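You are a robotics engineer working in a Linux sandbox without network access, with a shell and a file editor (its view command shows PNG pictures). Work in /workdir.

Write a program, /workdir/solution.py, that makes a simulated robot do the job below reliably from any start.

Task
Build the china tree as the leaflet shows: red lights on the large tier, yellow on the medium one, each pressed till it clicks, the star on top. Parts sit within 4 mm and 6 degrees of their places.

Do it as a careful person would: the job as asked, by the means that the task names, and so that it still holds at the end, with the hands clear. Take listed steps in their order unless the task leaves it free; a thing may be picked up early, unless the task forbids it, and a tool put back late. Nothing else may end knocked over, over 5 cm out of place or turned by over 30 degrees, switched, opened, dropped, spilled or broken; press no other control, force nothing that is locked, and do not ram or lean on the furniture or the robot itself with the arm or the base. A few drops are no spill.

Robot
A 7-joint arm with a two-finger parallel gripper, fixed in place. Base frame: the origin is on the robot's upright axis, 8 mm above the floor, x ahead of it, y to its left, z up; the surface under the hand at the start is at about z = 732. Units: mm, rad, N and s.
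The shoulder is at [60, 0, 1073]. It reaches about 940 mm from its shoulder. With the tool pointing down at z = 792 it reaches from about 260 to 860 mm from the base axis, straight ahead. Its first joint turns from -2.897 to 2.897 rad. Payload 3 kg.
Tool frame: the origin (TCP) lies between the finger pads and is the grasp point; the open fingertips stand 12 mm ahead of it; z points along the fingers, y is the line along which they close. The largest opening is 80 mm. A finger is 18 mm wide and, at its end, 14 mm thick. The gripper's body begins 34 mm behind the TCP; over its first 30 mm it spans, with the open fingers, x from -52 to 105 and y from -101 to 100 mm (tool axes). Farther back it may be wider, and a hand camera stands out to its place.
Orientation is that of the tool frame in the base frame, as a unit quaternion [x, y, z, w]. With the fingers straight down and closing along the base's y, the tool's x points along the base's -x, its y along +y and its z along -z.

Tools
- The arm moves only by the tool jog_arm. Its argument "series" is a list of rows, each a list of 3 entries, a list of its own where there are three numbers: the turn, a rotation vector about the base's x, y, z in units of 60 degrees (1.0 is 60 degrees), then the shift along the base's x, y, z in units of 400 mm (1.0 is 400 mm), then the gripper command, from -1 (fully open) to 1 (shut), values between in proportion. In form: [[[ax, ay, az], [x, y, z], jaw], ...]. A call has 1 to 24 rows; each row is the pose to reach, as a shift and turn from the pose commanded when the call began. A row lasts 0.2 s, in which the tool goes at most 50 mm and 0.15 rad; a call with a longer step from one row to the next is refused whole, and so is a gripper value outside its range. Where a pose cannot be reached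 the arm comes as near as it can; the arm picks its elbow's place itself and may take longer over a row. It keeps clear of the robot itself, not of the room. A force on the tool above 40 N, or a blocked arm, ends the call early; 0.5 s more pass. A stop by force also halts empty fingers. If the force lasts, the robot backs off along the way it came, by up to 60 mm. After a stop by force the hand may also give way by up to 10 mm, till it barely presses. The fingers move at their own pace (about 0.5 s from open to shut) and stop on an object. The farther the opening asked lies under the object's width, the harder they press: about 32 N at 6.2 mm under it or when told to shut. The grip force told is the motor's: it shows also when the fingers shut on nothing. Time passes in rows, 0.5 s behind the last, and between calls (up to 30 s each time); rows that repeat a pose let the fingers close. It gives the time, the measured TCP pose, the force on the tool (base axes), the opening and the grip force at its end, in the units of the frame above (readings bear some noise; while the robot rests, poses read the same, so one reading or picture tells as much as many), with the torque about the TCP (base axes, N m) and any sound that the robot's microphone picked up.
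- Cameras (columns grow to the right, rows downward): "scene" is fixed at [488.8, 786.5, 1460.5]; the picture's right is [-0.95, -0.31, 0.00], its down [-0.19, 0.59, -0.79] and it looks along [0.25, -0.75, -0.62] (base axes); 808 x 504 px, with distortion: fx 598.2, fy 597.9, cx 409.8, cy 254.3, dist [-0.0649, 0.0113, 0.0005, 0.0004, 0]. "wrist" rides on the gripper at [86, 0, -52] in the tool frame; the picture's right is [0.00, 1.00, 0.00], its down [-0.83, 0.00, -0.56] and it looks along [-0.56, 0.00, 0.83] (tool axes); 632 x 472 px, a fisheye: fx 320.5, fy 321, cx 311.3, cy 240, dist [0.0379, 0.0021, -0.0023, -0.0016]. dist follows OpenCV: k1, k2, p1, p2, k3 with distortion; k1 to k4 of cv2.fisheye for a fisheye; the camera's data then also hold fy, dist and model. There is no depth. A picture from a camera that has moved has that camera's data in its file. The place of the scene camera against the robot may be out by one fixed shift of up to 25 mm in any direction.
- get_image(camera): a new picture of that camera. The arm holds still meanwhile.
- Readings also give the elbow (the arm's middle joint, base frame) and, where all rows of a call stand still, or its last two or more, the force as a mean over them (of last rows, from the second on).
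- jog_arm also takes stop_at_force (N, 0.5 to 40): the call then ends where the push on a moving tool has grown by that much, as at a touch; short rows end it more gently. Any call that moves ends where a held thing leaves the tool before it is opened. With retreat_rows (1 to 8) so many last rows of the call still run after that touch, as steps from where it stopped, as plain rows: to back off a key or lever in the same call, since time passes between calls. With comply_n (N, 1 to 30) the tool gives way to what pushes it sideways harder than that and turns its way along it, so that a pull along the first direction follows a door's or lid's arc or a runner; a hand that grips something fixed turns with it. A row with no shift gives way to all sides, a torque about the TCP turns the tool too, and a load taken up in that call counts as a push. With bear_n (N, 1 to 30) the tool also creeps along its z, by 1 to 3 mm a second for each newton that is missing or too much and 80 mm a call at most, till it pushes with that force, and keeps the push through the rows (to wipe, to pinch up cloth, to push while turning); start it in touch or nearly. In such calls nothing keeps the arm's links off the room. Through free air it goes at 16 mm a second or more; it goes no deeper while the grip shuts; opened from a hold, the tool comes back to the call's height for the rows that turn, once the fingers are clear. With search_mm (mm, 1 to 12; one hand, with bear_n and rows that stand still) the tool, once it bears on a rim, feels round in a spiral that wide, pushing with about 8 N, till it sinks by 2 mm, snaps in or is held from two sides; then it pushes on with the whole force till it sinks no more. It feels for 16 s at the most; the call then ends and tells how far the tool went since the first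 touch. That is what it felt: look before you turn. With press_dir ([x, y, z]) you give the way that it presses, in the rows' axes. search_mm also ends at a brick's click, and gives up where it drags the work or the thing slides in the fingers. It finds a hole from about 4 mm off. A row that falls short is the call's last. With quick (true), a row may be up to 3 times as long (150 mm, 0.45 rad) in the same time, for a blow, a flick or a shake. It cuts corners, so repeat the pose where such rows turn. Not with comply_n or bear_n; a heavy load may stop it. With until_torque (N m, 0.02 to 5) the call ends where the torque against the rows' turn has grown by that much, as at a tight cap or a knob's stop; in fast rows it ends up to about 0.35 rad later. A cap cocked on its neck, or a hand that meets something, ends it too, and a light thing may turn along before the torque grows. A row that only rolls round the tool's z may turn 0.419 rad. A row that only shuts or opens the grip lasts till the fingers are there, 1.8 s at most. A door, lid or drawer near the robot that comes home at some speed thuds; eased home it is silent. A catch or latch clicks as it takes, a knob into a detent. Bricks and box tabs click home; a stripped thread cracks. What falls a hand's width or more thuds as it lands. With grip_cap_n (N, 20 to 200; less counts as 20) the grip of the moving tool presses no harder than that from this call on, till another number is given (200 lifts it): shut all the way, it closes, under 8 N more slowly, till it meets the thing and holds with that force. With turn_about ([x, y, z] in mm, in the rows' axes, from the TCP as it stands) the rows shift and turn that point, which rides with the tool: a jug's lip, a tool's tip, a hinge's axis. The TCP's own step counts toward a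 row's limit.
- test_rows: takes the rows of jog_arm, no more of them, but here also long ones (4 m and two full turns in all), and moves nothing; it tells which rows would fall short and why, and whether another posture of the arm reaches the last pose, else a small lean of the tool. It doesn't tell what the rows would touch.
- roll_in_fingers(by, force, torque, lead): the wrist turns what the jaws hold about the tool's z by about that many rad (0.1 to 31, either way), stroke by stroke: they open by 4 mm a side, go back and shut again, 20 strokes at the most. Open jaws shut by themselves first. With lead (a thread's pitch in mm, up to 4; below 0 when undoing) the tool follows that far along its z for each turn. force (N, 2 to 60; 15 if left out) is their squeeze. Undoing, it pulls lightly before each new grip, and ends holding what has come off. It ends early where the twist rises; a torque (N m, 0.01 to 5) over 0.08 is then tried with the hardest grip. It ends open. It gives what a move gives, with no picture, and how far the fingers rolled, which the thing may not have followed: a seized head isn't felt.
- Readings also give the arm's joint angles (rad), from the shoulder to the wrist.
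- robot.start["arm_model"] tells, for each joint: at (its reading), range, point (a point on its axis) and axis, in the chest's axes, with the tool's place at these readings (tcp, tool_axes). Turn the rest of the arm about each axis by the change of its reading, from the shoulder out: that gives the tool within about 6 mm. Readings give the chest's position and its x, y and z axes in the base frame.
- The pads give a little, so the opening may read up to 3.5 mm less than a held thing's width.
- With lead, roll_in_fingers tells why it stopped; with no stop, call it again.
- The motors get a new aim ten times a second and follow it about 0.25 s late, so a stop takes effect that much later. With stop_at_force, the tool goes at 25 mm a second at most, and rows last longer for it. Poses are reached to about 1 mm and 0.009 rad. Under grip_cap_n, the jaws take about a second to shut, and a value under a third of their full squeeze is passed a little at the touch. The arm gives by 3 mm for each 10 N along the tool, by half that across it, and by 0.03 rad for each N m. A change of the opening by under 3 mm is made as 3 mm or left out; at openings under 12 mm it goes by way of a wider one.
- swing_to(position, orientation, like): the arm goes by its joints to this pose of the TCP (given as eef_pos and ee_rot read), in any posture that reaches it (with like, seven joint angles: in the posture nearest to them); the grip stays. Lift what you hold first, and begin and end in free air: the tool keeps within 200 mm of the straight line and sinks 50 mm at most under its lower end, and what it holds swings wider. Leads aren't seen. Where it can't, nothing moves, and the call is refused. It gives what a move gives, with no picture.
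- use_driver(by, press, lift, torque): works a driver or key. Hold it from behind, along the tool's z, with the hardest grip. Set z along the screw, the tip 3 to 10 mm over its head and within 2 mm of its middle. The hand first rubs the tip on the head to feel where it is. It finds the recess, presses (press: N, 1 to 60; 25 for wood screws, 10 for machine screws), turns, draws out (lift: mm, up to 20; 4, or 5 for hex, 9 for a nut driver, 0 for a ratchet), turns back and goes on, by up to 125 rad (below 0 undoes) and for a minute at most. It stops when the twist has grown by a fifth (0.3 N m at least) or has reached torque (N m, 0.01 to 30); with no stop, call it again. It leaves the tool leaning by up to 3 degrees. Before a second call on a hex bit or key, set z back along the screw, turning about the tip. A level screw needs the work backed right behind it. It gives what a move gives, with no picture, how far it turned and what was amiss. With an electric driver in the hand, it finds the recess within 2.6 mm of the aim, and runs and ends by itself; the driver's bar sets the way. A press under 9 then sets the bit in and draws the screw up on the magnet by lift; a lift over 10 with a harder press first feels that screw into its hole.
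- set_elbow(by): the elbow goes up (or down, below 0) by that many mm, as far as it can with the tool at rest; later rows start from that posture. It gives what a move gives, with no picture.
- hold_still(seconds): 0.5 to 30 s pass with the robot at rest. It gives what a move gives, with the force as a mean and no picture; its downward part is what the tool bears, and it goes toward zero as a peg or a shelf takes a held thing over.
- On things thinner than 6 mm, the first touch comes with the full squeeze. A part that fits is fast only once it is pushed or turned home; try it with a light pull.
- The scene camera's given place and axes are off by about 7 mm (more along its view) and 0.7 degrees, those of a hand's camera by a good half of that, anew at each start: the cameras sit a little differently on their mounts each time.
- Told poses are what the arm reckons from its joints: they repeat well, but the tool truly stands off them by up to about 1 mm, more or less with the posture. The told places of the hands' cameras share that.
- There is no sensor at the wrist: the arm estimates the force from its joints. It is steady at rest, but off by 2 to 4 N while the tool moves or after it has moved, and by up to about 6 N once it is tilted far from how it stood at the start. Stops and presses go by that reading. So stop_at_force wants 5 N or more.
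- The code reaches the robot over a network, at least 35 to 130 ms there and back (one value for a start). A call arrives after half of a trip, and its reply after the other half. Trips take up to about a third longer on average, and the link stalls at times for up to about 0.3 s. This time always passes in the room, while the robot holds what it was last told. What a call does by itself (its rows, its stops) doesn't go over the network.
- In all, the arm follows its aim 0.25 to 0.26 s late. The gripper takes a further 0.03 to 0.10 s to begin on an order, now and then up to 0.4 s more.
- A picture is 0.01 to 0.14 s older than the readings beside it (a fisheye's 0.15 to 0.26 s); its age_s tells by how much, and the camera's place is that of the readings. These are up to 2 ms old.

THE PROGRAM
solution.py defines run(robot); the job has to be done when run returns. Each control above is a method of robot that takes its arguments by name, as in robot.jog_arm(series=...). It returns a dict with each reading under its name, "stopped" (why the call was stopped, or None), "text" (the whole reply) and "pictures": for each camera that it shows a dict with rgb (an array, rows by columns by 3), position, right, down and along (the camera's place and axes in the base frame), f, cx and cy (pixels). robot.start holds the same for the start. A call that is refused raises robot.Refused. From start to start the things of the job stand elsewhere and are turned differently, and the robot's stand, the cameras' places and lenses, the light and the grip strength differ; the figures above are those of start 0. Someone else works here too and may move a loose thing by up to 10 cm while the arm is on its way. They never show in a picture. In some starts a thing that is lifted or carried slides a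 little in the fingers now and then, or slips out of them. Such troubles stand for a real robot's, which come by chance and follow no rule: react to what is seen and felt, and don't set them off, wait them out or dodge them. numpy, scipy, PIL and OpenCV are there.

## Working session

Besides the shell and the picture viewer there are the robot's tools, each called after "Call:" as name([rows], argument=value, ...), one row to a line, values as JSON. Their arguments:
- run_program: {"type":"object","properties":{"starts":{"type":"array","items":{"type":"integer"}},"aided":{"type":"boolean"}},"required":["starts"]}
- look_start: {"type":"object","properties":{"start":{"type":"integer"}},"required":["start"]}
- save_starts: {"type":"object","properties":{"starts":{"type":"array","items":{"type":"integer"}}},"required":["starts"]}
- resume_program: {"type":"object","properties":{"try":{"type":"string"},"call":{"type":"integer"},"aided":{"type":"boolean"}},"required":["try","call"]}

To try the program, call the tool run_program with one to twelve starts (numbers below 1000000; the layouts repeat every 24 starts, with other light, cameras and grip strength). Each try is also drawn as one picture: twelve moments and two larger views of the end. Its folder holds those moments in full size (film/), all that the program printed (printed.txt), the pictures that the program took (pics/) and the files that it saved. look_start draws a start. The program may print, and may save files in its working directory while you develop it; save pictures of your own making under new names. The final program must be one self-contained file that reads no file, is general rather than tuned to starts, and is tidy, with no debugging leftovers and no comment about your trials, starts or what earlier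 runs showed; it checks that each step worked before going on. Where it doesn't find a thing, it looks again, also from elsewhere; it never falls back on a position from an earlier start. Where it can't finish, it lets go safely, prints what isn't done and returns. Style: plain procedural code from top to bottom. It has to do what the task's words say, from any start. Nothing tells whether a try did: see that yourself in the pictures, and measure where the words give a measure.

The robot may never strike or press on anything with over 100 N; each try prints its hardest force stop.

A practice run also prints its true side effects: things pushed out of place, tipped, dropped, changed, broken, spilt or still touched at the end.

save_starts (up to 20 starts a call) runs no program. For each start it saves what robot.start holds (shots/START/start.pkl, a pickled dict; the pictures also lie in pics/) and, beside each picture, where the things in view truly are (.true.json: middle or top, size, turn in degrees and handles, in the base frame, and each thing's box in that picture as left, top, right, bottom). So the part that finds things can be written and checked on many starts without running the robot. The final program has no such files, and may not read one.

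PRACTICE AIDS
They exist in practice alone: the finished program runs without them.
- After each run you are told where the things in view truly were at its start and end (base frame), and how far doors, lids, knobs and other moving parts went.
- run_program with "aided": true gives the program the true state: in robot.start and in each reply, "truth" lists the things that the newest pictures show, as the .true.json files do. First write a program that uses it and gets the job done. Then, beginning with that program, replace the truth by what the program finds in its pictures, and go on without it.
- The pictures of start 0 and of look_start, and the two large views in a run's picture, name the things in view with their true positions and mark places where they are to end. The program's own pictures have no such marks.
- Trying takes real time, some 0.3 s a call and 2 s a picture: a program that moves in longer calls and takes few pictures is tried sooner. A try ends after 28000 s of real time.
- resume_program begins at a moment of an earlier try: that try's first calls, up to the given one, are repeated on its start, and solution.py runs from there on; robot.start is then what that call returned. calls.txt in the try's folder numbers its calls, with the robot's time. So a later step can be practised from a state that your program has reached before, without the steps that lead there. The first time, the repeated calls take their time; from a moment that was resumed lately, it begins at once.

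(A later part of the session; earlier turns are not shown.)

```bash
cd /workdir && awk '$2>255 && $2<520' runs/059_start2010/calls.txt | awk '{printf "%s:%s:%s ", $1,$2,substr($4,1,3)} END{print ""}'; ls runs/059_start2010/pics | grep png | tr '\n' ' '
```

```text
163:255.7:jog 164:260.0:swi 165:261.1:hol 166:261.2:get 167:266.7:swi 168:267.6:jog 169:268.9:jog 170:273.5:jog 171:274.3:jog 172:275.8:jog 173:277.6:jog 174:279.4:swi 175:280.6:jog 176:281.6:jog 177:282.5:jog 178:283.5:jog 179:284.3:swi 180:285.1:jog 181:286.2:jog 182:287.1:jog 183:288.0:jog 184:288.8:swi 185:289.7:jog 186:290.7:jog 187:291.6:jog 188:292.4:swi 189:293.2:jog 190:294.3:jog 191:295.2:jog 192:296.0:swi 193:296.9:jog 194:298.0:jog 195:300.6:jog 196:301.6:jog 197:302.7:jog 198:303.7:jog 199:304.7:jog 200:307.1:swi 201:308.2:hol 202:308.4:get 203:310.1:swi 204:311.3:hol 205:311.4:get 206:313.5:swi 207:314.6:hol 208:314.7:get 209:316.1:swi 210:317.2:hol 211:317.3:get 212:318.8:swi 213:320.0:hol 214:320.1:get 215:322.2:swi 216:323.3:hol 217:323.4:get 218:327.1:swi 219:328.2:hol 220:328.3:get 221:333.4:swi 222:334.2:jog 223:335.4:hol 224:335.5:get 225:337.0:jog 226:341.5:jog 227:342.3:jog 228:343.3:jog 229:345.1:jog 230:347.2:swi 231:349.2:jog 232:350.2:jog 233:353.0:jog 234:353.8:jog 235:354.8:jog 236:355.9:jog 237:357.1:jog 238:359.0:swi 239:360.1:hol 240:360.2:get 241:361.6:jog 242:366.2:jog 243:367.1:jog 244:368.1:jog 245:370.0:jog 246:374.0:swi 247:374.8:jog 248:375.9:hol 249:376.1:get 250:377.5:jog 251:380.6:jog 252:381.4:jog 253:382.2:jog 254:383.0:jog 255:383.8:jog 256:384.7:jog 257:385.8:hol 258:385.9:get 259:386.9:jog 260:388.4:jog 261:390.0:jog 262:391.8:swi 263:392.9:hol 264:393.0:get 265:394.9:jog 266:399.6:jog 267:400.4:jog 268:401.4:jog 269:403.2:jog 270:405.3:hol 271:406.6:jog 272:408.9:swi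 273:410.0:hol 274:410.1:get 275:411.9:swi 276:413.0:hol 277:413.1:get 278:415.2:swi 279:416.3:hol 280:416.5:get 281:417.9:swi 282:419.0:hol 283:419.1:get 284:421.4:swi 285:422.5:hol 286:422.6:get 287:425.4:swi 288:426.6:hol 289:426.7:get 290:430.4:swi 291:431.6:hol 292:431.7:get 293:435.9:swi 294:437.0:hol 295:437.1:get 296:438.7:jog 297:443.3:jog 298:444.1:jog 299:445.1:jog 300:446.9:jog 301:449.4:swi 302:451.4:jog 303:452.6:jog 304:455.4:jog 305:456.2:jog 306:457.2:jog 307:458.6:jog 308:459.8:jog 309:462.6:swi 310:463.7:hol 311:463.8:get 312:465.4:jog 313:470.0:jog 314:470.8:jog 315:471.8:jog 316:473.0:jog 317:475.8:swi 318:476.6:jog 319:477.8:jog 320:480.6:jog 321:481.6:jog 322:482.7:jog 323:484.0:jog 324:485.2:jog 325:488.7:swi 326:489.8:hol 327:489.9:get 328:490.9:swi 329:492.0:hol 330:492.1:get 331:495.2:swi 332:496.3:hol 333:496.4:get 334:497.5:jog 335:501.7:jog 336:503.2:jog 337:504.9:jog 338:506.9:swi 339:507.7:jog 340:508.9:hol 341:509.0:get 342:509.9:jog 343:515.3:jog 344:517.6:jog 345:518.7:jog 
000_scene.png 000_wrist.png 004_wrist.png 007_wrist.png 011_wrist.png 014_wrist.png 018_wrist.png 021_wrist.png 025_wrist.png 037_wrist.png 040_wrist.png 044_wrist.png 048_wrist.png 066_wrist.png 077_wrist.png 087_wrist.png 097_wrist.png 116_wrist.png 119_wrist.png 130_wrist.png 141_wrist.png 150_wrist.png 168_wrist.png 178_wrist.png 189_wrist.png 196_wrist.png 235_wrist.png 238_wrist.png 241_wrist.png 244_wrist.png 248_wrist.png 251_wrist.png 254_wrist.png 258_wrist.png 276_wrist.png 286_wrist.png 295_wrist.png 301_wrist.png 312_wrist.png 315_wrist.png 319_wrist.png 322_wrist.png 325_wrist.png 328_wrist.png 331_wrist.png 334_wrist.png 352_wrist.png 369_wrist.png 372_wrist.png 375_wrist.png 383_wrist.png 392_wrist.png 395_wrist.png 409_wrist.png 422_wrist.png 436_wrist.png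 448_wrist.png 451_wrist.png 455_wrist.png 464_wrist.png 467_wrist.png 476_wrist.png 485_wrist.png 488_wrist.png 499_wrist.png 502_wrist.png 513_wrist.png 521_wrist.png 538_wrist.png 541_wrist.png 550_wrist.png 561_wrist.png 575_wrist.png 578_wrist.png 594_wrist.png 597_wrist.png 605_wrist.png 615_wrist.png 623_wrist.png 626_wrist.png 633_wrist.png 640_wrist.png 643_wrist.png 655_wrist.png 666_wrist.png 677_wrist.png 689_wrist.png 692_wrist.png 695_wrist.png 702_wrist.png 709_wrist.png 712_wrist.png 715_wrist.png 724_wrist.png 732_wrist.png 
```

```bash
cd /workdir && cp solution.py /tmp/final_059.py && rm -rf /tmp/src_059 && cp -r src /tmp/src_059 && cat mk.sh lg chk && ls src dev && ./mk.sh && diff <(cat /tmp/final_059.py) solution.py | head -120
```

```text
#!/bin/bash
cd /workdir; cat src/*.py | sed -e :a -e '/^\n*$/{$d;N;ba' -e '}' > solution.py
if [ "$1" != final ]; then cat dev/debug.py >> solution.py; [ -n "$1" ] && echo "_RESUME = ('$1', $2)" >> solution.py && grep "== step $2 " runs/$1/log.txt; fi
python -c "import ast;ast.parse(open('solution.py').read())"
#!/bin/bash
# lg run [from] [to] [extra grep -v]
awk -v a=${2:-0} -v b=${3:-99999} '$1+0>=a && $1+0<=b || $1+0==0&&NR>3' /workdir/runs/$1/log.txt | grep -v -e travel -e ' pic ' -e find_large -e set_table -e put_away -e "${4:-zzz}" | sed 's/  */ /g' | cut -c1-190
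#!/bin/bash
# chk NNN : short report of each start of a run
for d in /workdir/runs/$1_*; do echo "== $(basename $d) snaps $(grep -c snap $d/log.txt) presses $(grep -c '^ *[0-9]* *press_home' $d/log.txt) seats $(grep -c '^ *[0-9]* *seat_tier' $d/log.txt)"; grep -e '!!' -e '~~' -e Traceback $d/log.txt | sed 's/  */ /g; s/pose\[.*\] c[0-9.]*//' | cut -c1-130 | head -n ${2:-6}; done
dev:
ba0.py
base.py
col.py
debug.py
e0.py
e1.py
ed.py
geo0.py
geo1.py
h0.npy
kin.py
load.py
pr.py
presses.py
sheet.py
sheetp.py
tv.py

src:
a_head.py
b_vision.py
c_hand.py
d_move.py
e_survey.py
f_job.py
1817a1818,1961
> 
> 
> # ======== development instrumentation (not part of the final program)
> import time as _time, pickle as _pickle, traceback as _tb, builtins as _b, sys as _sys, zlib as _zlib
> _RESUME = None
> np.set_printoptions(precision=1, suppress=True, linewidth=200)
> _D = {'depth': 0, 'calls': 0, 'pics': [], 'truth': None}
> def _log(*a):
>     with open('log.txt', 'a') as f: _b.print(f"{_D['calls']:4d} " + ' ' * _D['depth'] + ' '.join(str(x) for x in a), file=f)
> def _fmt(v):
>     if isinstance(v, dict) and 'kind' in v: return f"{v['kind']}@{v['pos']}/{(heading(v['axes'][:,2]) if lean_of(v)>1 else yaw_of(v))/DEG:.1f}/{lean_of(v)/DEG:.1f}"
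>     if isinstance(v, dict) and 'joints' in v: return f"pose{v['pos']} q{v['joints']} c{v['cost']:.1f}"
>     if isinstance(v, dict) or callable(v): return ''
>     if isinstance(v, tuple): return ' '.join(map(_fmt, v))
>     if isinstance(v, list) and v and isinstance(v[0], tuple): return ''
>     if isinstance(v, float): return f'{v:.2f}'
>     if isinstance(v, np.ndarray): return str(v) if v.size <= 7 and v.ndim < 2 else ''
>     if isinstance(v, list) and v and isinstance(v[0], dict): return f'<{len(v)}>'
>     return str(v)[:60]
> def _wrap(name, enter=True):
>     f = globals()[name]
>     def g(*a, **k):
>         s = name + ' ' + ' '.join(_fmt(x) for x in a)
>         if enter: _log(s)
>         _D['depth'] += 1
>         try: r = f(*a, **k)
>         except Exception as e:
>             _D['depth'] -= 1
>             if not getattr(e, 'seen', 0): _log('!!', s, repr(e)); e.seen = 1
>             raise
>         _D['depth'] -= 1
>         if not enter:
>             x = ''
>             if name == 'fit_fallen': x = _true(r[0])
>             if name in ('measure', 'approach', 'check_held', 'stem_showing'): s = name + ' ' + _fmt(a[0]); x = f"q{_D.get('q', 0):.2f} " + _true(a[0])
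>             _log(s, '->', _fmt(r), x)
>         return r
>     globals()[name] = g
> def _true(part):
>     T = [t for t in _D['truth'] or [] if part['kind'] in t['name']]
>     if not T: return ''
>     c = on_part(part, {'plinth': 43.5, 'large': 39, 'medium': 37, 'small': 42, 'block': 10, 'star': 20.5}.get(part['kind'], 8.5) * UP)
>     t = min(T, key=lambda t: np.linalg.norm(t['centre'] - c))
>     return f"true{t['centre'] - c} y{t['yaw']} t{t['tilt']}"
> for _n in 'survey calibrate clear_round_plinth place_plinth seat_tier take_lying bring_to_hand start_in_socket press_home fit_star move_aside lay_down stand_up take_from_block press_in put_away shift_block take_fallen_star inspect'.split():
>     if _n in globals(): _wrap(_n)
> for _n in 'measure approach check_held feel_down peck travel set_table find_large_parts find_loose_lights find_fallen fit_fallen is_seated grasp stem_showing tip_offset'.split(): _wrap(_n, False)
> _fit = fit
> def fit(*a, **k):
>     r = _fit(*a, **k); _D['q'] = r[2]
>     if k.get('reaches', (0,))[0] == 14: _log('fit', _fmt(r[0]), f'q{r[2]:.2f}', _true(r[0]), arm['held']['pos'][2] - on_part(r[0], sockets(r[0]['kind']))[apart(on_part(r[0], sockets(r[0]['kind'])), arm['pos']).argmin(), 2].round(1) if arm['held'] and arm['held']['kind'] in LIGHTS else '')
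>     return r
> class _Robot:
>     def __init__(s, r): s.r = r; s.start = r.start; s.Refused = r.Refused
>     def __getattr__(s, n):
>         def f(**k):
>             r = getattr(s.r, n)(**k); _D['calls'] += 1
>             if n == 'get_image':
>                 _D['truth'] = r.get('truth'); c = dict(r['pictures'][k['camera']]); p, R = tool_pose()
>                 c.update(tag=f"c{_D['calls']}", p=p, R=R, w=arm['reading']['gripper_width'], truth=r.get('truth'), eye=_pickle.loads(_pickle.dumps(eye)),
>                          world=_pickle.loads(_pickle.dumps({k: v for k, v in world.items() if not k.endswith(' map')})))
>                 _D['pics'].append(c); _log('pic', len(_D['pics']) - 1)
>             elif r.get('heard') or np.linalg.norm(r['wrist_force']) > 12 or r['stopped'] and (k.get('stop_at_force', 0) > 9 or 'asked' not in r['stopped']):
>                 _log('*', r.get('heard'), (r['stopped'] or '')[:30], r['eef_pos'], r['wrist_force'], r['gripper_width'], *[f"{t['name'][:3]}{t['centre'][2]:.0f}/{t['tilt']}" for t in r.get('truth') or [] if np.linalg.norm(np.subtract(t['centre'], r['eef_pos'])) < 75])
>             if n == 'jog_arm' and _sys._getframe(2).f_code.co_name == 'push_in' and len(k['series']) == 1:
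>                 _D['push'] = _D.get('push', '') + f"{_sys._getframe(2).f_locals['mouth'][2] - r['eef_pos'][2]:.1f}/{r['wrist_force'][2]:.0f} "
>             elif _D.get('push'): _log('push', _D.pop('push'))
>             _watch(n, k, r)
>             return r
>         return f
> def _watch(n, k, r):
>     T = r.get('truth'); O = _D.get('last'); _D['last'] = T
>     if not T or not O or n == 'get_image' or len(T) != len(O): return
>     if [t['name'] for t in T] != [t['name'] for t in O]: return
>     for t, o in zip(T, O):
>         if 'christ' in t['name']: continue
>         d = np.subtract(t['centre'], o['centre'])
>         if arm['held'] and arm['held']['kind'] in t['name'] and np.linalg.norm(o['centre'] - tool_pose()[0]) < 45:
>             R = Rotation.from_quat(r['ee_rot']).as_matrix(); e = (t['centre'] - np.array(r['eef_pos'])) @ R - (o['centre'] - tool_pose()[0]) @ tool_pose()[1]
>             if np.linalg.norm(e) > 1.9: _log('~~ in hand', n, t['name'][:6], e, t['yaw'], t['tilt'], r['gripper_width'])
>         elif arm['held'] and arm['held']['kind'] in COLOUR and COLOUR[arm['held']['kind']] in t['name'] and t['tilt'] < 10: continue
>         elif np.linalg.norm(d) > 7 or abs(t['tilt'] - o['tilt']) > 4:
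>             _log('~~ moved', n, t['name'][:6], o['centre'], d, t['yaw'] - o['yaw'], t['tilt'], 'tcp', r['eef_pos'], r['gripper_width'])
> _attempt = attempt
> _D['states'] = {}; _D['step'] = 0
> def attempt(name, *a):
>     _D['step'] += 1
>     if _RESUME:
>         if _D['step'] < _RESUME[1]: return True
>         if _D['step'] == _RESUME[1]:
>             w, e, m = _pickle.loads(_zlib.decompress(_pickle.load(open(f'/workdir/runs/{_RESUME[0]}/states.pkl', 'rb'))[_RESUME[1]]))
>             world.update(w); eye.update(e); arm.update(m)
>     _D['states'][_D['step']] = _zlib.compress(_pickle.dumps((dict(world, **{k: v.astype(np.float16) for k, v in world.items() if k.endswith(' map')}), eye, {k: v for k, v in arm.items() if k != 'robot'})), 1)
>     _log('== step', _D['step'], name)
>     return _attempt(name, *a)
> _run = run
> def run(robot):
>     t = _time.time()
>     try: _run(_Robot(robot))
>     except Exception: _log(_tb.format_exc()); print(_tb.format_exc()[-600:])
>     _log('end', _time.time() - t, _time.process_time(), eye['mount'])
>     _pickle.dump(_D['states'], open('states.pkl', 'wb'))
>     _pickle.dump(_D['pics'], open('pics.pkl', 'wb'))
>     _pickle.dump((world, eye, {k: v for k, v in arm.items() if k != 'robot'}), open('state.pkl', 'wb'))
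> _DROP = None
> _tfb = take_from_block
> def take_from_block(part, *a):
>     global _DROP
>     _tfb(part, *a)
>     if _DROP and part['kind'] == 'star':
>         move(arm['pos'] + _DROP[:3], turn(np.array(_DROP[3:]) * DEG) @ arm['axes']); _DROP = None
>         set_opening(40); rise(60); set_opening(0)
> _LOOP = 0
> _attempt2 = attempt
> def attempt(name, *a):
>     ok = _attempt2(name, *a); rng = np.random.default_rng(_LOOP)
>     for k in range(_LOOP if name == 'the star' else 0):
>         if not ok: break
>         star = world['star']; _log('RESULT', [(t['centre'], t['yaw'], t['tilt']) for t in _D['truth'] if 'star' in t['name'] or 'small' in t['name']])
```

Call:
run_program(starts=[2010,2001,2004])

```text
start 2010: the program ran to its end; ended at 875 s after 583 calls; force stops 0; side effects: none; picture: runs/060_start2010/film.png
truly, at the start (base frame, mm): china tree plinth middle [437.0, 232.0, 792.0], turned 16.0 degrees; large tree tier middle [513.0, 529.0, 787.0], turned 77.0 degrees; medium tree tier middle [741.0, 61.0, 785.0], turned 148.0 degrees; small tree tier middle [673.0, -180.0, 790.0], turned -96.0 degrees; tree star middle [542.0, -110.0, 788.0], turned -86.0 degrees; red tree light middle [493.0, -124.0, 754.0], turned 76.0 degrees; red tree light middle [595.0, 174.0, 754.0], turned 122.0 degrees; red tree light middle [472.0, 20.0, 754.0], turned -109.0 degrees; red tree light middle [335.0, 81.0, 754.0], turned 45.0 degrees; yellow tree light middle [620.0, 324.0, 754.0], turned 145.0 degrees; yellow tree light middle [413.0, -12.0, 754.0], turned 158.0 degrees; yellow tree light middle [400.0, 100.0, 754.0], turned 82.0 degrees; yellow tree light middle [591.0, 4.0, 754.0], turned -113.0 degrees
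truly, at the end (base frame, mm): large tree tier middle [437.0, 233.0, 821.0], turned 122.0 degrees; medium tree tier middle [437.0, 233.0, 877.0], turned -148.0 degrees; small tree tier middle [437.0, 233.0, 936.0], turned -59.0 degrees; tree star middle [438.0, 232.0, 999.0], turned -58.0 degrees; red tree light middle [524.0, 212.0, 815.0], turned 32.0 degrees; red tree light middle [350.0, 253.0, 815.0], turned 113.0 degrees; red tree light middle [458.0, 319.0, 815.0], turned 62.0 degrees; red tree light middle [416.0, 146.0, 815.0], turned -89.0 degrees; yellow tree light middle [404.0, 286.0, 873.0], turned -148.0 degrees; yellow tree light middle [490.0, 265.0, 873.0], turned -59.0 degrees; yellow tree light middle [384.0, 200.0, 873.0], turned -171.0 degrees; yellow tree light middle [470.0, 180.0, 873.0], turned -102.0 degrees
The tree is built.

start 2001: the program ran to its end; ended at 857 s after 585 calls; force stops 0; side effects: none; picture: runs/060_start2001/film.png
truly, at the start (base frame, mm): china tree plinth middle [415.0, 604.0, 789.0], turned -48.0 degrees; large tree tier middle [200.0, 764.0, 785.0], turned -43.0 degrees; medium tree tier middle [633.0, 448.0, 783.0], turned -45.0 degrees; small tree tier middle [388.0, 248.0, 788.0], turned -76.0 degrees; tree star middle [564.0, 256.0, 786.0], turned -50.0 degrees; red tree light middle [748.0, 269.0, 752.0], turned 92.0 degrees; red tree light middle [618.0, 271.0, 752.0], turned 47.0 degrees; red tree light middle [687.0, 321.0, 752.0], turned 137.0 degrees; red tree light middle [369.0, 469.0, 752.0], turned 89.0 degrees; yellow tree light middle [515.0, 144.0, 752.0], turned 52.0 degrees; yellow tree light middle [581.0, 622.0, 752.0], turned 165.0 degrees; yellow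 tree light middle [661.0, 202.0, 752.0], turned -112.0 degrees; yellow tree light middle [409.0, 414.0, 752.0], turned 61.0 degrees
truly, at the end (base frame, mm): china tree plinth middle [415.0, 604.0, 789.0], turned -48.0 degrees; large tree tier middle [414.0, 604.0, 819.0], turned -31.0 degrees; medium tree tier middle [414.0, 605.0, 875.0], turned -30.0 degrees; small tree tier middle [413.0, 605.0, 934.0], turned -75.0 degrees; tree star middle [414.0, 605.0, 996.0], turned -30.0 degrees; red tree light middle [436.0, 518.0, 813.0], turned -2.0 degrees; red tree light middle [328.0, 582.0, 814.0], turned -121.0 degrees; red tree light middle [500.0, 626.0, 813.0], turned -30.0 degrees; red tree light middle [392.0, 690.0, 813.0], turned 45.0 degrees; yellow tree light middle [467.0, 573.0, 871.0], turned -75.0 degrees; yellow tree light middle [360.0, 636.0, 871.0], turned 115.0 degrees; yellow tree light middle [382.0, 551.0, 871.0], turned -91.0 degrees; yellow tree light middle [445.0, 658.0, 871.0], turned -16.0 degrees; china tree leaflet middle [559.0, 904.0, 878.0], turned -49.0 degrees
The tree is built.

start 2004: the program ran to its end; ended at 904 s after 622 calls; force stops 0; side effects: none; picture: runs/060_start2004/film.png
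truly, at the start (base frame, mm): china tree plinth middle [693.0, 271.0, 789.0], turned -92.0 degrees; large tree tier middle [719.0, 592.0, 784.0], turned 122.0 degrees; medium tree tier middle [755.0, 88.0, 782.0], turned -98.0 degrees; small tree tier middle [829.0, -88.0, 787.0], turned 96.0 degrees; tree star middle [584.0, -22.0, 786.0], turned -92.0 degrees; red tree light middle [540.0, 12.0, 751.0], turned 172.0 degrees; red tree light middle [350.0, 123.0, 752.0], turned 177.0 degrees; red tree light middle [652.0, -106.0, 752.0], turned 88.0 degrees; red tree light middle [647.0, 72.0, 752.0], turned 79.0 degrees; yellow tree light middle [751.0, 385.0, 752.0], turned 24.0 degrees; yellow tree light middle [691.0, 402.0, 752.0], turned 98.0 degrees; yellow tree light middle [503.0, 168.0, 752.0], turned -12.0 degrees; yellow tree light middle [585.0, 331.0, 752.0], turned -119.0 degrees
truly, at the end (base frame, mm): china tree plinth middle [693.0, 271.0, 789.0], turned -92.0 degrees; large tree tier middle [693.0, 271.0, 818.0], turned 24.0 degrees; medium tree tier middle [693.0, 271.0, 874.0], turned -66.0 degrees; small tree tier middle [694.0, 271.0, 933.0], turned 114.0 degrees; tree star middle [695.0, 271.0, 996.0], turned -66.0 degrees; red tree light middle [776.0, 239.0, 813.0], turned -6.0 degrees; red tree light middle [661.0, 188.0, 813.0], turned -125.0 degrees; red tree light middle [725.0, 354.0, 813.0], turned 91.0 degrees; red tree light middle [610.0, 303.0, 813.0], turned 176.0 degrees; yellow tree light middle [668.0, 328.0, 871.0], turned 120.0 degrees; yellow tree light middle [750.0, 296.0, 871.0], turned 69.0 degrees; yellow tree light middle [718.0, 214.0, 871.0], turned -111.0 degrees; yellow tree light middle [636.0, 246.0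, 871.0], turned -81.0 degrees
The tree is built.
```

```bash
cd /workdir && tail -25 dev/debug.py | cut -c1-220; for d in runs/058_* runs/060_*; do echo "$d $(grep -c 'stopped in' $d/log.txt)"; done; grep -h 'stopped in' runs/058_*/log.txt | head -20; cmp runs/059_start2010/solution.py /tmp/final_059.py; for s in 2010 2001 2004; do diff <(cut -d' ' -f1,4 runs/059_start$s/calls.txt) <(cut -d' ' -f1,4 runs/060_start$s/calls.txt) | head -3; done
```

```text
        az, ti = combinations(yaw_of(star) + circle(2), [0, -.17, -.35])
        pick = rank(world['small']['pos'] + (84 + STAR_GRIP) * UP, tool_axes(az, ti), 0, 18, 40, [star])[0]
        travel(pick); assert grasp(star, pick['pos'], pick['axes'], 20, 7.5); rise(18, pace=4)
        travel(rank(on_part(world['block'], STAR_HOLE) + rng.normal(0, 3, 3) + rng.uniform(50, 75) * UP, turn_z(circle(7)) @ arm['axes'], rng.uniform(0, 3, 7), 20, 0)[0])
        release('fallen', 30); rise(60); arm['robot'].hold_still(seconds=3); survey()
        ok = _attempt(name, *a)
    return ok
_SLIPS = []
_tc = take_china
def take_china(part, *a):
    r = _tc(part, *a)
    if _SLIPS and _SLIPS[0][0] == part['kind']:
        _, ref, off, tilt = _SLIPS.pop(0); _log('FORCED', ref, off, tilt)
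        out = heading(world[ref]['pos'] - arm['shoulder'])
        travel(rank(*tool_for(world[ref]['pos'] + turn_z(out) @ off, turn(level(out) * tilt * DEG) @ turn_z(circle(12))), 0, 70, 40, [])[0]); rise(-40)
        w = arm['opening']; set_opening(80); rise(70); set_opening(0)
    return r
_LEAN = []
_rel = release
def release(state, *a):
    if state == 'started' and _LEAN:
        l = arm['held']; t = world['large' if l['kind'] == 'red' else 'medium']; ang = _LEAN.pop(0)
        R = turn(np.cross(UP, level(heading(l['pos'] - t['pos']) + ang * DEG)) * 7 * DEG); c = l['pos'] - 8 * UP
        move(c + R @ (arm['pos'] - c), R @ arm['axes'], pace=1); _log('FORCED lean', ang)
    return _rel(state, *a)
runs/058_start104 3
runs/058_start65 5
runs/058_start66 2
runs/058_start67 2
runs/058_start69 1
runs/058_start74 1
runs/058_start75 1
runs/058_start76 1
runs/058_start77 1
runs/058_start78 3
runs/058_start79 2
runs/058_start81 2
runs/060_start2001 1
runs/060_start2004 1
runs/060_start2010 2
 507  * snap stopped in row 14: the force o [471.3, 654.3, 899.4] [2.6, 0.2, 1.0] 79.8 med870/0 yel872/2 yel872/2 yel867/1
 518  * snap stopped in row 13: the force o [446.5, 648.6, 899.4] [1.1, -1.4, 1.1] 79.8 med870/0 yel871/2 yel866/1 yel867/1
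 582    * None stopped in row 14: the force o [460.9, 638.0, 1002.9] [0.0, -1.3, 1.9] 8.1 sma929/0 tre992/0
 389     * None stopped in row 19: the force o [468.4, 16.7, 745.5] [-7.6, -0.4, 15.3] 24.2 yel739/90
 458  * snap stopped in row 13: the force o [623.5, 334.9, 890.1] [-2.4, -1.9, 0.4] 79.6 med862/0 yel858/1 yel863/1 yel863/2
 533    * None stopped in row 7: the force on [609.3, 324.3, 1007.1] [-0.6, -1.2, 1.5] 7.9 tre997/1
 534    * None stopped in row 5: the force on [609.4, 324.4, 1007.1] [-1.1, -0.4, 0.7] 7.9 tre997/1
 537    * None stopped in row 14: the force o [608.0, 327.3, 994.0] [-1.5, -0.7, 0.4] 7.9 sma921/0 tre984/0
 485   * None stopped in row 3: the held thi [737.3, 62.2, 886.6] [-0.2, -1.2, 1.0] 0.0
 612    * None stopped in row 13: the force o [438.6, 233.2, 1008.0] [2.7, -0.8, 0.1] 8.1 sma934/0 tre997/0
 109   * None stopped in row 4: the held thi [601.2, -336.6, 840.1] [1.6, 1.1, 0.2] 0.0
 665    * None stopped in row 14: the force o [735.7, 241.1, 1001.5] [0.4, -0.1, -0.3] 8.0 sma928/0 tre991/0
 544    * None stopped in row 14: the force o [364.5, 597.8, 991.0] [1.3, 0.3, -0.5] 7.9 sma918/0 tre981/0
 709    * None stopped in row 13: the force o [243.6, 486.6, 1002.6] [-1.4, 0.4, -0.1] 7.9 sma929/0 tre992/0
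 599    * None stopped in row 14: the force o [288.8, 582.6, 997.9] [0.1, -1.2, 1.4] 8.2 sma925/0 tre988/0
 572    * None stopped in row 14: the force o [706.3, 134.6, 1002.9] [0.1, -1.5, 0.9] 8.0 sma929/0 tre992/0
 589    * None stopped in row 14: the force o [459.9, 523.8, 1001.6] [0.5, -0.1, 0.6] 7.9 sma928/0 tre991/0
  24    * None stopped in row 17: the force o [467.3, 27.2, 754.1] [1.1, 0.9, 0.1] 14.0
 474  * snap stopped in row 13: the force o [714.5, 274.6, 899.2] [1.4, -0.2, -0.5] 79.6 med871/0 yel872/1 yel872/1 yel867/2
 550    * None stopped in row 13: the force o [696.5, 268.0, 1003.0] [0.8, 0.4, 1.4] 7.9 sma930/0 tre992/0
93,98c93,98
< 93 swing_to
< 94 hold_still
89,91c89,91
< 89 hold_still
< 90 get_image
136,138c136,138
< 136 hold_still
< 137 get_image
```

```bash
cd /workdir && ./lg 060_start2010 150 240; paste <(sed -n 160,182p runs/059_start2010/calls.txt) <(sed -n 160,182p runs/060_start2010/calls.txt)
```

```text
 150 feel_down 796.15 0 -> -0.25 
 157 push -0.1/1 1.4/3 2.2/4 2.8/6 4.2/7 3.9/1 
 158 stem_showing red@[353. 527. 777.9]/-58.4/0.0 -> 5.00 q0.96 
 160 take_lying red@[ 489.7 -133.4 754. ]/76.0/90.0
 160 move_aside red@[ 489.7 -133.4 754. ]/76.0/90.0
 166 approach red@[ 490.5 -131.2 754. ]/76.0/90.0 -> True q0.96 
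 168 feel_down 760.10 3 -> 0.10 
 170 grasp red@[ 490.5 -131.2 754. ]/76.0/90.0 [ 491.2 -123. 760.1] 46 37 -> True 
 170 lay_down red@[ 490.5 -131. 754.1]/76.0/90.0
 175 feel_down 761.00 3 -> 0.10 
 182 approach red@[ 582.9 -332. 754. ]/28.0/90.0 -> False q0.96 
 185 approach red@[ 582.1 -332. 754. ]/28.0/90.0 -> True q0.96 
 187 feel_down 762.58 3 -> -0.38 
 189 grasp red@[ 582.1 -332. 754. ]/28.0/90.0 [ 593.6 -325.9 762.6] 22 12.40 -> True 
 189 start_in_socket red@[ 582.1 -331.8 753.6]/28.0/90.0 large@[311.6 449.7 747.8]/62.2/0.0
 194 measure large@[310.9 448.7 747.8]/62.1/0.0 -> 1.28 q1.00 
 194 check_held red@[389.4 409. 873.3]/-118.0/0.1 -> None q1.00 
 196 feel_down 795.59 0 -> -0.39 
 203 push 0.1/3 0.9/5 2.8/5 3.7/6 4.7/8 4.7/2 
 204 stem_showing red@[388.6 405.6 777.1]/-118.0/0.1 -> 3.50 q1.00 
 206 clear_round_plinth 
 206 move_aside yellow@[625.8 319.6 754. ]/148.0/90.0
 210 approach yellow@[626.9 319.1 754. ]/144.0/90.0 -> True q1.00 
 212 feel_down 760.10 3 -> -0.10 
 214 grasp yellow@[626.9 319.1 754. ]/144.0/90.0 [621.3 323.2 760.1] 24 12.40 -> True 
 214 lay_down yellow@[627.1 319.3 753.9]/144.0/90.0
 219 feel_down 761.20 3 -> -0.20 
 221 move_aside yellow@[398.1 90. 754. ]/80.0/90.0
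 226 approach yellow@[397.9 92.1 754. ]/84.0/90.0 -> True q1.00 
 228 feel_down 760.10 3 -> 0.30 
 230 grasp yellow@[397.9 92.1 754. ]/84.0/90.0 [398.6 99.1 760.1] 24 12.40 -> True 
 230 lay_down yellow@[398. 92.1 754.3]/84.0/90.0
 235 feel_down 761.00 3 -> 0.20 
 237 place_plinth 
160 251.7 s get_image	160 252.9 s jog_arm
161 252.8 s jog_arm	161 254.4 s jog_arm
162 254.2 s jog_arm	162 258.8 s swing_to
163 255.7 s jog_arm	163 259.9 s hold_still
164 260.0 s swing_to	164 260.0 s get_image
165 261.1 s hold_still	165 265.5 s swing_to
166 261.2 s get_image	166 266.3 s jog_arm
167 266.7 s swing_to	167 267.6 s jog_arm
168 267.6 s jog_arm	168 272.3 s jog_arm
169 268.9 s jog_arm	169 273.2 s jog_arm
170 273.5 s jog_arm	170 274.7 s jog_arm
171 274.3 s jog_arm	171 276.4 s jog_arm
172 275.8 s jog_arm	172 278.3 s swing_to
173 277.6 s jog_arm	173 279.5 s jog_arm
174 279.4 s swing_to	174 280.5 s jog_arm
175 280.6 s jog_arm	175 283.1 s jog_arm
176 281.6 s jog_arm	176 284.2 s jog_arm
177 282.5 s jog_arm	177 285.2 s jog_arm
178 283.5 s jog_arm	178 286.2 s jog_arm
179 284.3 s swing_to	179 287.3 s jog_arm
180 285.1 s jog_arm	180 291.2 s swing_to
181 286.2 s jog_arm	181 292.3 s hold_still
182 287.1 s jog_arm	182 292.4 s get_image
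```

```bash
cd /workdir && cat > solution.py <<'EOF'
import numpy as np
def run(robot):
    s = robot.start
    print({k: s[k] for k in s if k not in ('pictures', 'arm_model', 'text', 'truth')})
    r = robot.get_image(camera='scene')
    r = robot.get_image(camera='wrist')
    print([(t['name'], t['centre'], t['tilt']) for t in r['truth'] if np.linalg.norm(np.subtract(t['centre'], s['eef_pos'])) < 250])
EOF
cat runs/059_start2001/printed.txt runs/059_start2004/printed.txt; for s in 2001 2004; do awk '{printf "%s", substr($4,1,1)} END{print ""}' runs/059_start$s/calls.txt | python -c "
import sys,re
s=sys.stdin.read()
for m in re.finditer('(j?sj?hg){5,}',s): print(m.start(), s[max(0,m.start()-40):m.start()], m.group())
"; done
```

```text
the medium tier with the yellow lights: the hand was held up (stopped in row 4: the force on the tool passed its limit at 40 N (the readings are from after the stop); the commanded pose is now the measured one)
The tree is built.
the medium tier with the yellow lights: the hand was held up (stopped in row 3: the force on the tool passed its limit at 40 N (the readings are from after the stop); the commanded pose is now the measured one)
The tree is built.
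0  shgshgshgshgshgshgshg
26 shgshgshgshgshgshgshgsjjjj jshgshgshgshgshg
558 gjjjjjjjjshgjjjjjjjjshgjjjjjjjjshgjjjjjj jshgshgshgshgshgshgshgshgshg
0  shgshgshgshgshgshgshg
26 shgshgshgshgshgshgshgsjjjj jshgshgshgshgshg
577 hgjjjjjhgshgjjjjjjjjshgjjjjjjjjshgjjjjjj jshgshgshgshgshgshgshgshg
```

Call:
resume_program(try="059_start2010", call=177, aided=true)

```text
start 2010: the program ran to its end; ended at 283 s after 2 calls; force stops 0; side effects: ct red0 is still touched; ct small is still touched; picture: runs/061_start2010/film.png
truly, at the start (base frame, mm): china tree plinth middle [437.0, 232.0, 792.0], turned 16.0 degrees; large tree tier middle [513.0, 529.0, 787.0], turned 77.0 degrees; medium tree tier middle [741.0, 61.0, 785.0], turned 148.0 degrees; small tree tier middle [673.0, -180.0, 790.0], turned -96.0 degrees; tree star middle [542.0, -110.0, 788.0], turned -86.0 degrees; red tree light middle [493.0, -124.0, 754.0], turned 76.0 degrees; red tree light middle [595.0, 174.0, 754.0], turned 122.0 degrees; red tree light middle [472.0, 20.0, 754.0], turned -109.0 degrees; red tree light middle [335.0, 81.0, 754.0], turned 45.0 degrees; yellow tree light middle [620.0, 324.0, 754.0], turned 145.0 degrees; yellow tree light middle [413.0, -12.0, 754.0], turned 158.0 degrees; yellow tree light middle [400.0, 100.0, 754.0], turned 82.0 degrees; yellow tree light middle [591.0, 4.0, 754.0], turned -113.0 degrees
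truly, at the end (base frame, mm): china tree plinth middle [437.0, 232.0, 792.0], turned 16.0 degrees; large tree tier middle [310.0, 449.0, 787.0], turned 107.0 degrees; medium tree tier middle [741.0, 61.0, 785.0], turned 148.0 degrees; small tree tier middle [667.0, -263.0, 790.0], turned -96.0 degrees; tree star middle [542.0, -110.0, 788.0], turned -86.0 degrees; red tree light middle [589.0, -324.0, 788.0], turned -151.0 degrees; red tree light middle [232.0, 491.0, 787.0], turned 116.0 degrees; red tree light middle [352.0, 528.0, 787.0], turned 46.0 degrees; red tree light middle [269.0, 371.0, 787.0], turned -43.0 degrees; yellow tree light middle [620.0, 324.0, 754.0], turned 145.0 degrees; yellow tree light middle [413.0, -12.0, 754.0], turned 158.0 degrees; yellow tree light middle [400.0, 100.0, 754.0], turned 82.0 degrees; yellow tree light middle [591.0, 4.0, 754.0], turned -113.0 degrees; drilled teak block middle [537.0, -28.0, 758.0], turned -86.0 degrees; christmas card middle [984.0, -280.0, 808.0], turned -104.0 degrees; christmas card middle [981.0, -110.0, 815.0], turned -92.0 degrees
{'stopped': None, 'clock': 282.5, 'eef_pos': [587.8, -323.4, 795.2], 'ee_rot': [0.933, -0.359, 0.005, -0.008], 'wrist_force': [0.9, 3.3, 4.3], 'ft_torque': [0.09, -0.38, 0.18], 'gripper_width': 34.3, 'gripper_force': 43.4, 'joint angles': [-0.555, 0.63, 0.003, 1.941, 0.03, 0.565, -2.983], 'elbow': [275.0, -133.2, 1280.0], "joints allow a turn about the tool's z of": [5.585, -1.222], 'chest position': [-0.2, -0.0, 1072.9], 'chest axes': [[1.0, 0.0, 0.0001], [0.0, 1.0, -0.0001], [-0.0001, 0.0001, 1.0]]}
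[('small tree tier', [667.0, -263.0, 790.0], 0), ('tree star', [542.0, -110.0, 788.0], 0), ('red tree light', [589.0, -324.0, 788.0], 89)]
```

Call:
resume_program(try="059_start2001", call=557, aided=true)

```text
start 2001: the program ran to its end; ended at 837 s after 2 calls; force stops 1, the hardest at 40 N; side effects: ct medium is still touched; picture: runs/062_start2001/film.png
truly, at the start (base frame, mm): china tree plinth middle [415.0, 604.0, 789.0], turned -48.0 degrees; large tree tier middle [200.0, 764.0, 785.0], turned -43.0 degrees; medium tree tier middle [633.0, 448.0, 783.0], turned -45.0 degrees; small tree tier middle [388.0, 248.0, 788.0], turned -76.0 degrees; tree star middle [564.0, 256.0, 786.0], turned -50.0 degrees; red tree light middle [748.0, 269.0, 752.0], turned 92.0 degrees; red tree light middle [618.0, 271.0, 752.0], turned 47.0 degrees; red tree light middle [687.0, 321.0, 752.0], turned 137.0 degrees; red tree light middle [369.0, 469.0, 752.0], turned 89.0 degrees; yellow tree light middle [515.0, 144.0, 752.0], turned 52.0 degrees; yellow tree light middle [581.0, 622.0, 752.0], turned 165.0 degrees; yellow tree light middle [661.0, 202.0, 752.0], turned -112.0 degrees; yellow tree light middle [409.0, 414.0, 752.0], turned 61.0 degrees
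truly, at the end (base frame, mm): china tree plinth middle [415.0, 604.0, 789.0], turned -48.0 degrees; large tree tier middle [414.0, 604.0, 819.0], turned -31.0 degrees; medium tree tier middle [414.0, 604.0, 875.0], turned -31.0 degrees; small tree tier middle [388.0, 248.0, 788.0], turned -76.0 degrees; tree star middle [564.0, 256.0, 786.0], turned -50.0 degrees; red tree light middle [198.0, 616.0, 752.0], turned 83.0 degrees; red tree light middle [328.0, 583.0, 813.0], turned -121.0 degrees; red tree light middle [501.0, 625.0, 813.0], turned -29.0 degrees; red tree light middle [435.0, 518.0, 813.0], turned -152.0 degrees; yellow tree light middle [275.0, 554.0, 752.0], turned 24.0 degrees; yellow tree light middle [382.0, 551.0, 871.0], turned -108.0 degrees; yellow tree light middle [361.0, 636.0, 871.0], turned 114.0 degrees; yellow tree light middle [446.0, 657.0, 871.0], turned 104.0 degrees; drilled teak block middle [512.0, 319.0, 756.0], turned -50.0 degrees; china tree leaflet middle [559.0, 904.0, 878.0], turned -49.0 degrees
{'stopped': 'stopped in row 11: the force on the tool passed its limit at 40 N (the readings are from after the stop); the commanded pose is now the measured one', 'clock': 837.1, 'eef_pos': [428.7, 596.4, 902.5], 'ee_rot': [0.867, 0.498, -0.009, -0.018], 'wrist_force': [-0.8, -0.5, 2.3], 'ft_torque': [-0.18, -0.29, 0.15], 'gripper_width': 79.8, 'gripper_force': 0.1, 'joint angles': [0.929, 0.651, 0.098, 1.569, -0.023, 0.922, -3.166], 'elbow': [207.0, 209.9, 1275.0], "joints allow a turn about the tool's z of": [5.76, -0.873], 'chest position': [-0.2, 0.1, 1073.1], 'chest axes': [[1.0, 0.0, 0.0], [0.0, 1.0, 0.0], [0.0, 0.0, 1.0]], 'stops so far': '1, the hardest at 40 N', 'stopped in row 11': 'the force on the tool passed its limit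 at 40 N (the readings are from after the stop); the commanded pose is now the measured one'}
[('china tree plinth', [415.0, 604.0, 789.0], 0), ('large tree tier', [414.0, 604.0, 819.0], 0), ('medium tree tier', [414.0, 604.0, 875.0], 0), ('red tree light', [328.0, 583.0, 813.0], 0), ('red tree light', [501.0, 625.0, 813.0], 1), ('red tree light', [435.0, 518.0, 813.0], 0), ('yellow tree light', [275.0, 554.0, 752.0], 90), ('yellow tree light', [382.0, 551.0, 871.0], 1), ('yellow tree light', [361.0, 636.0, 871.0], 0), ('yellow tree light', [446.0, 657.0, 871.0], 1)]
```

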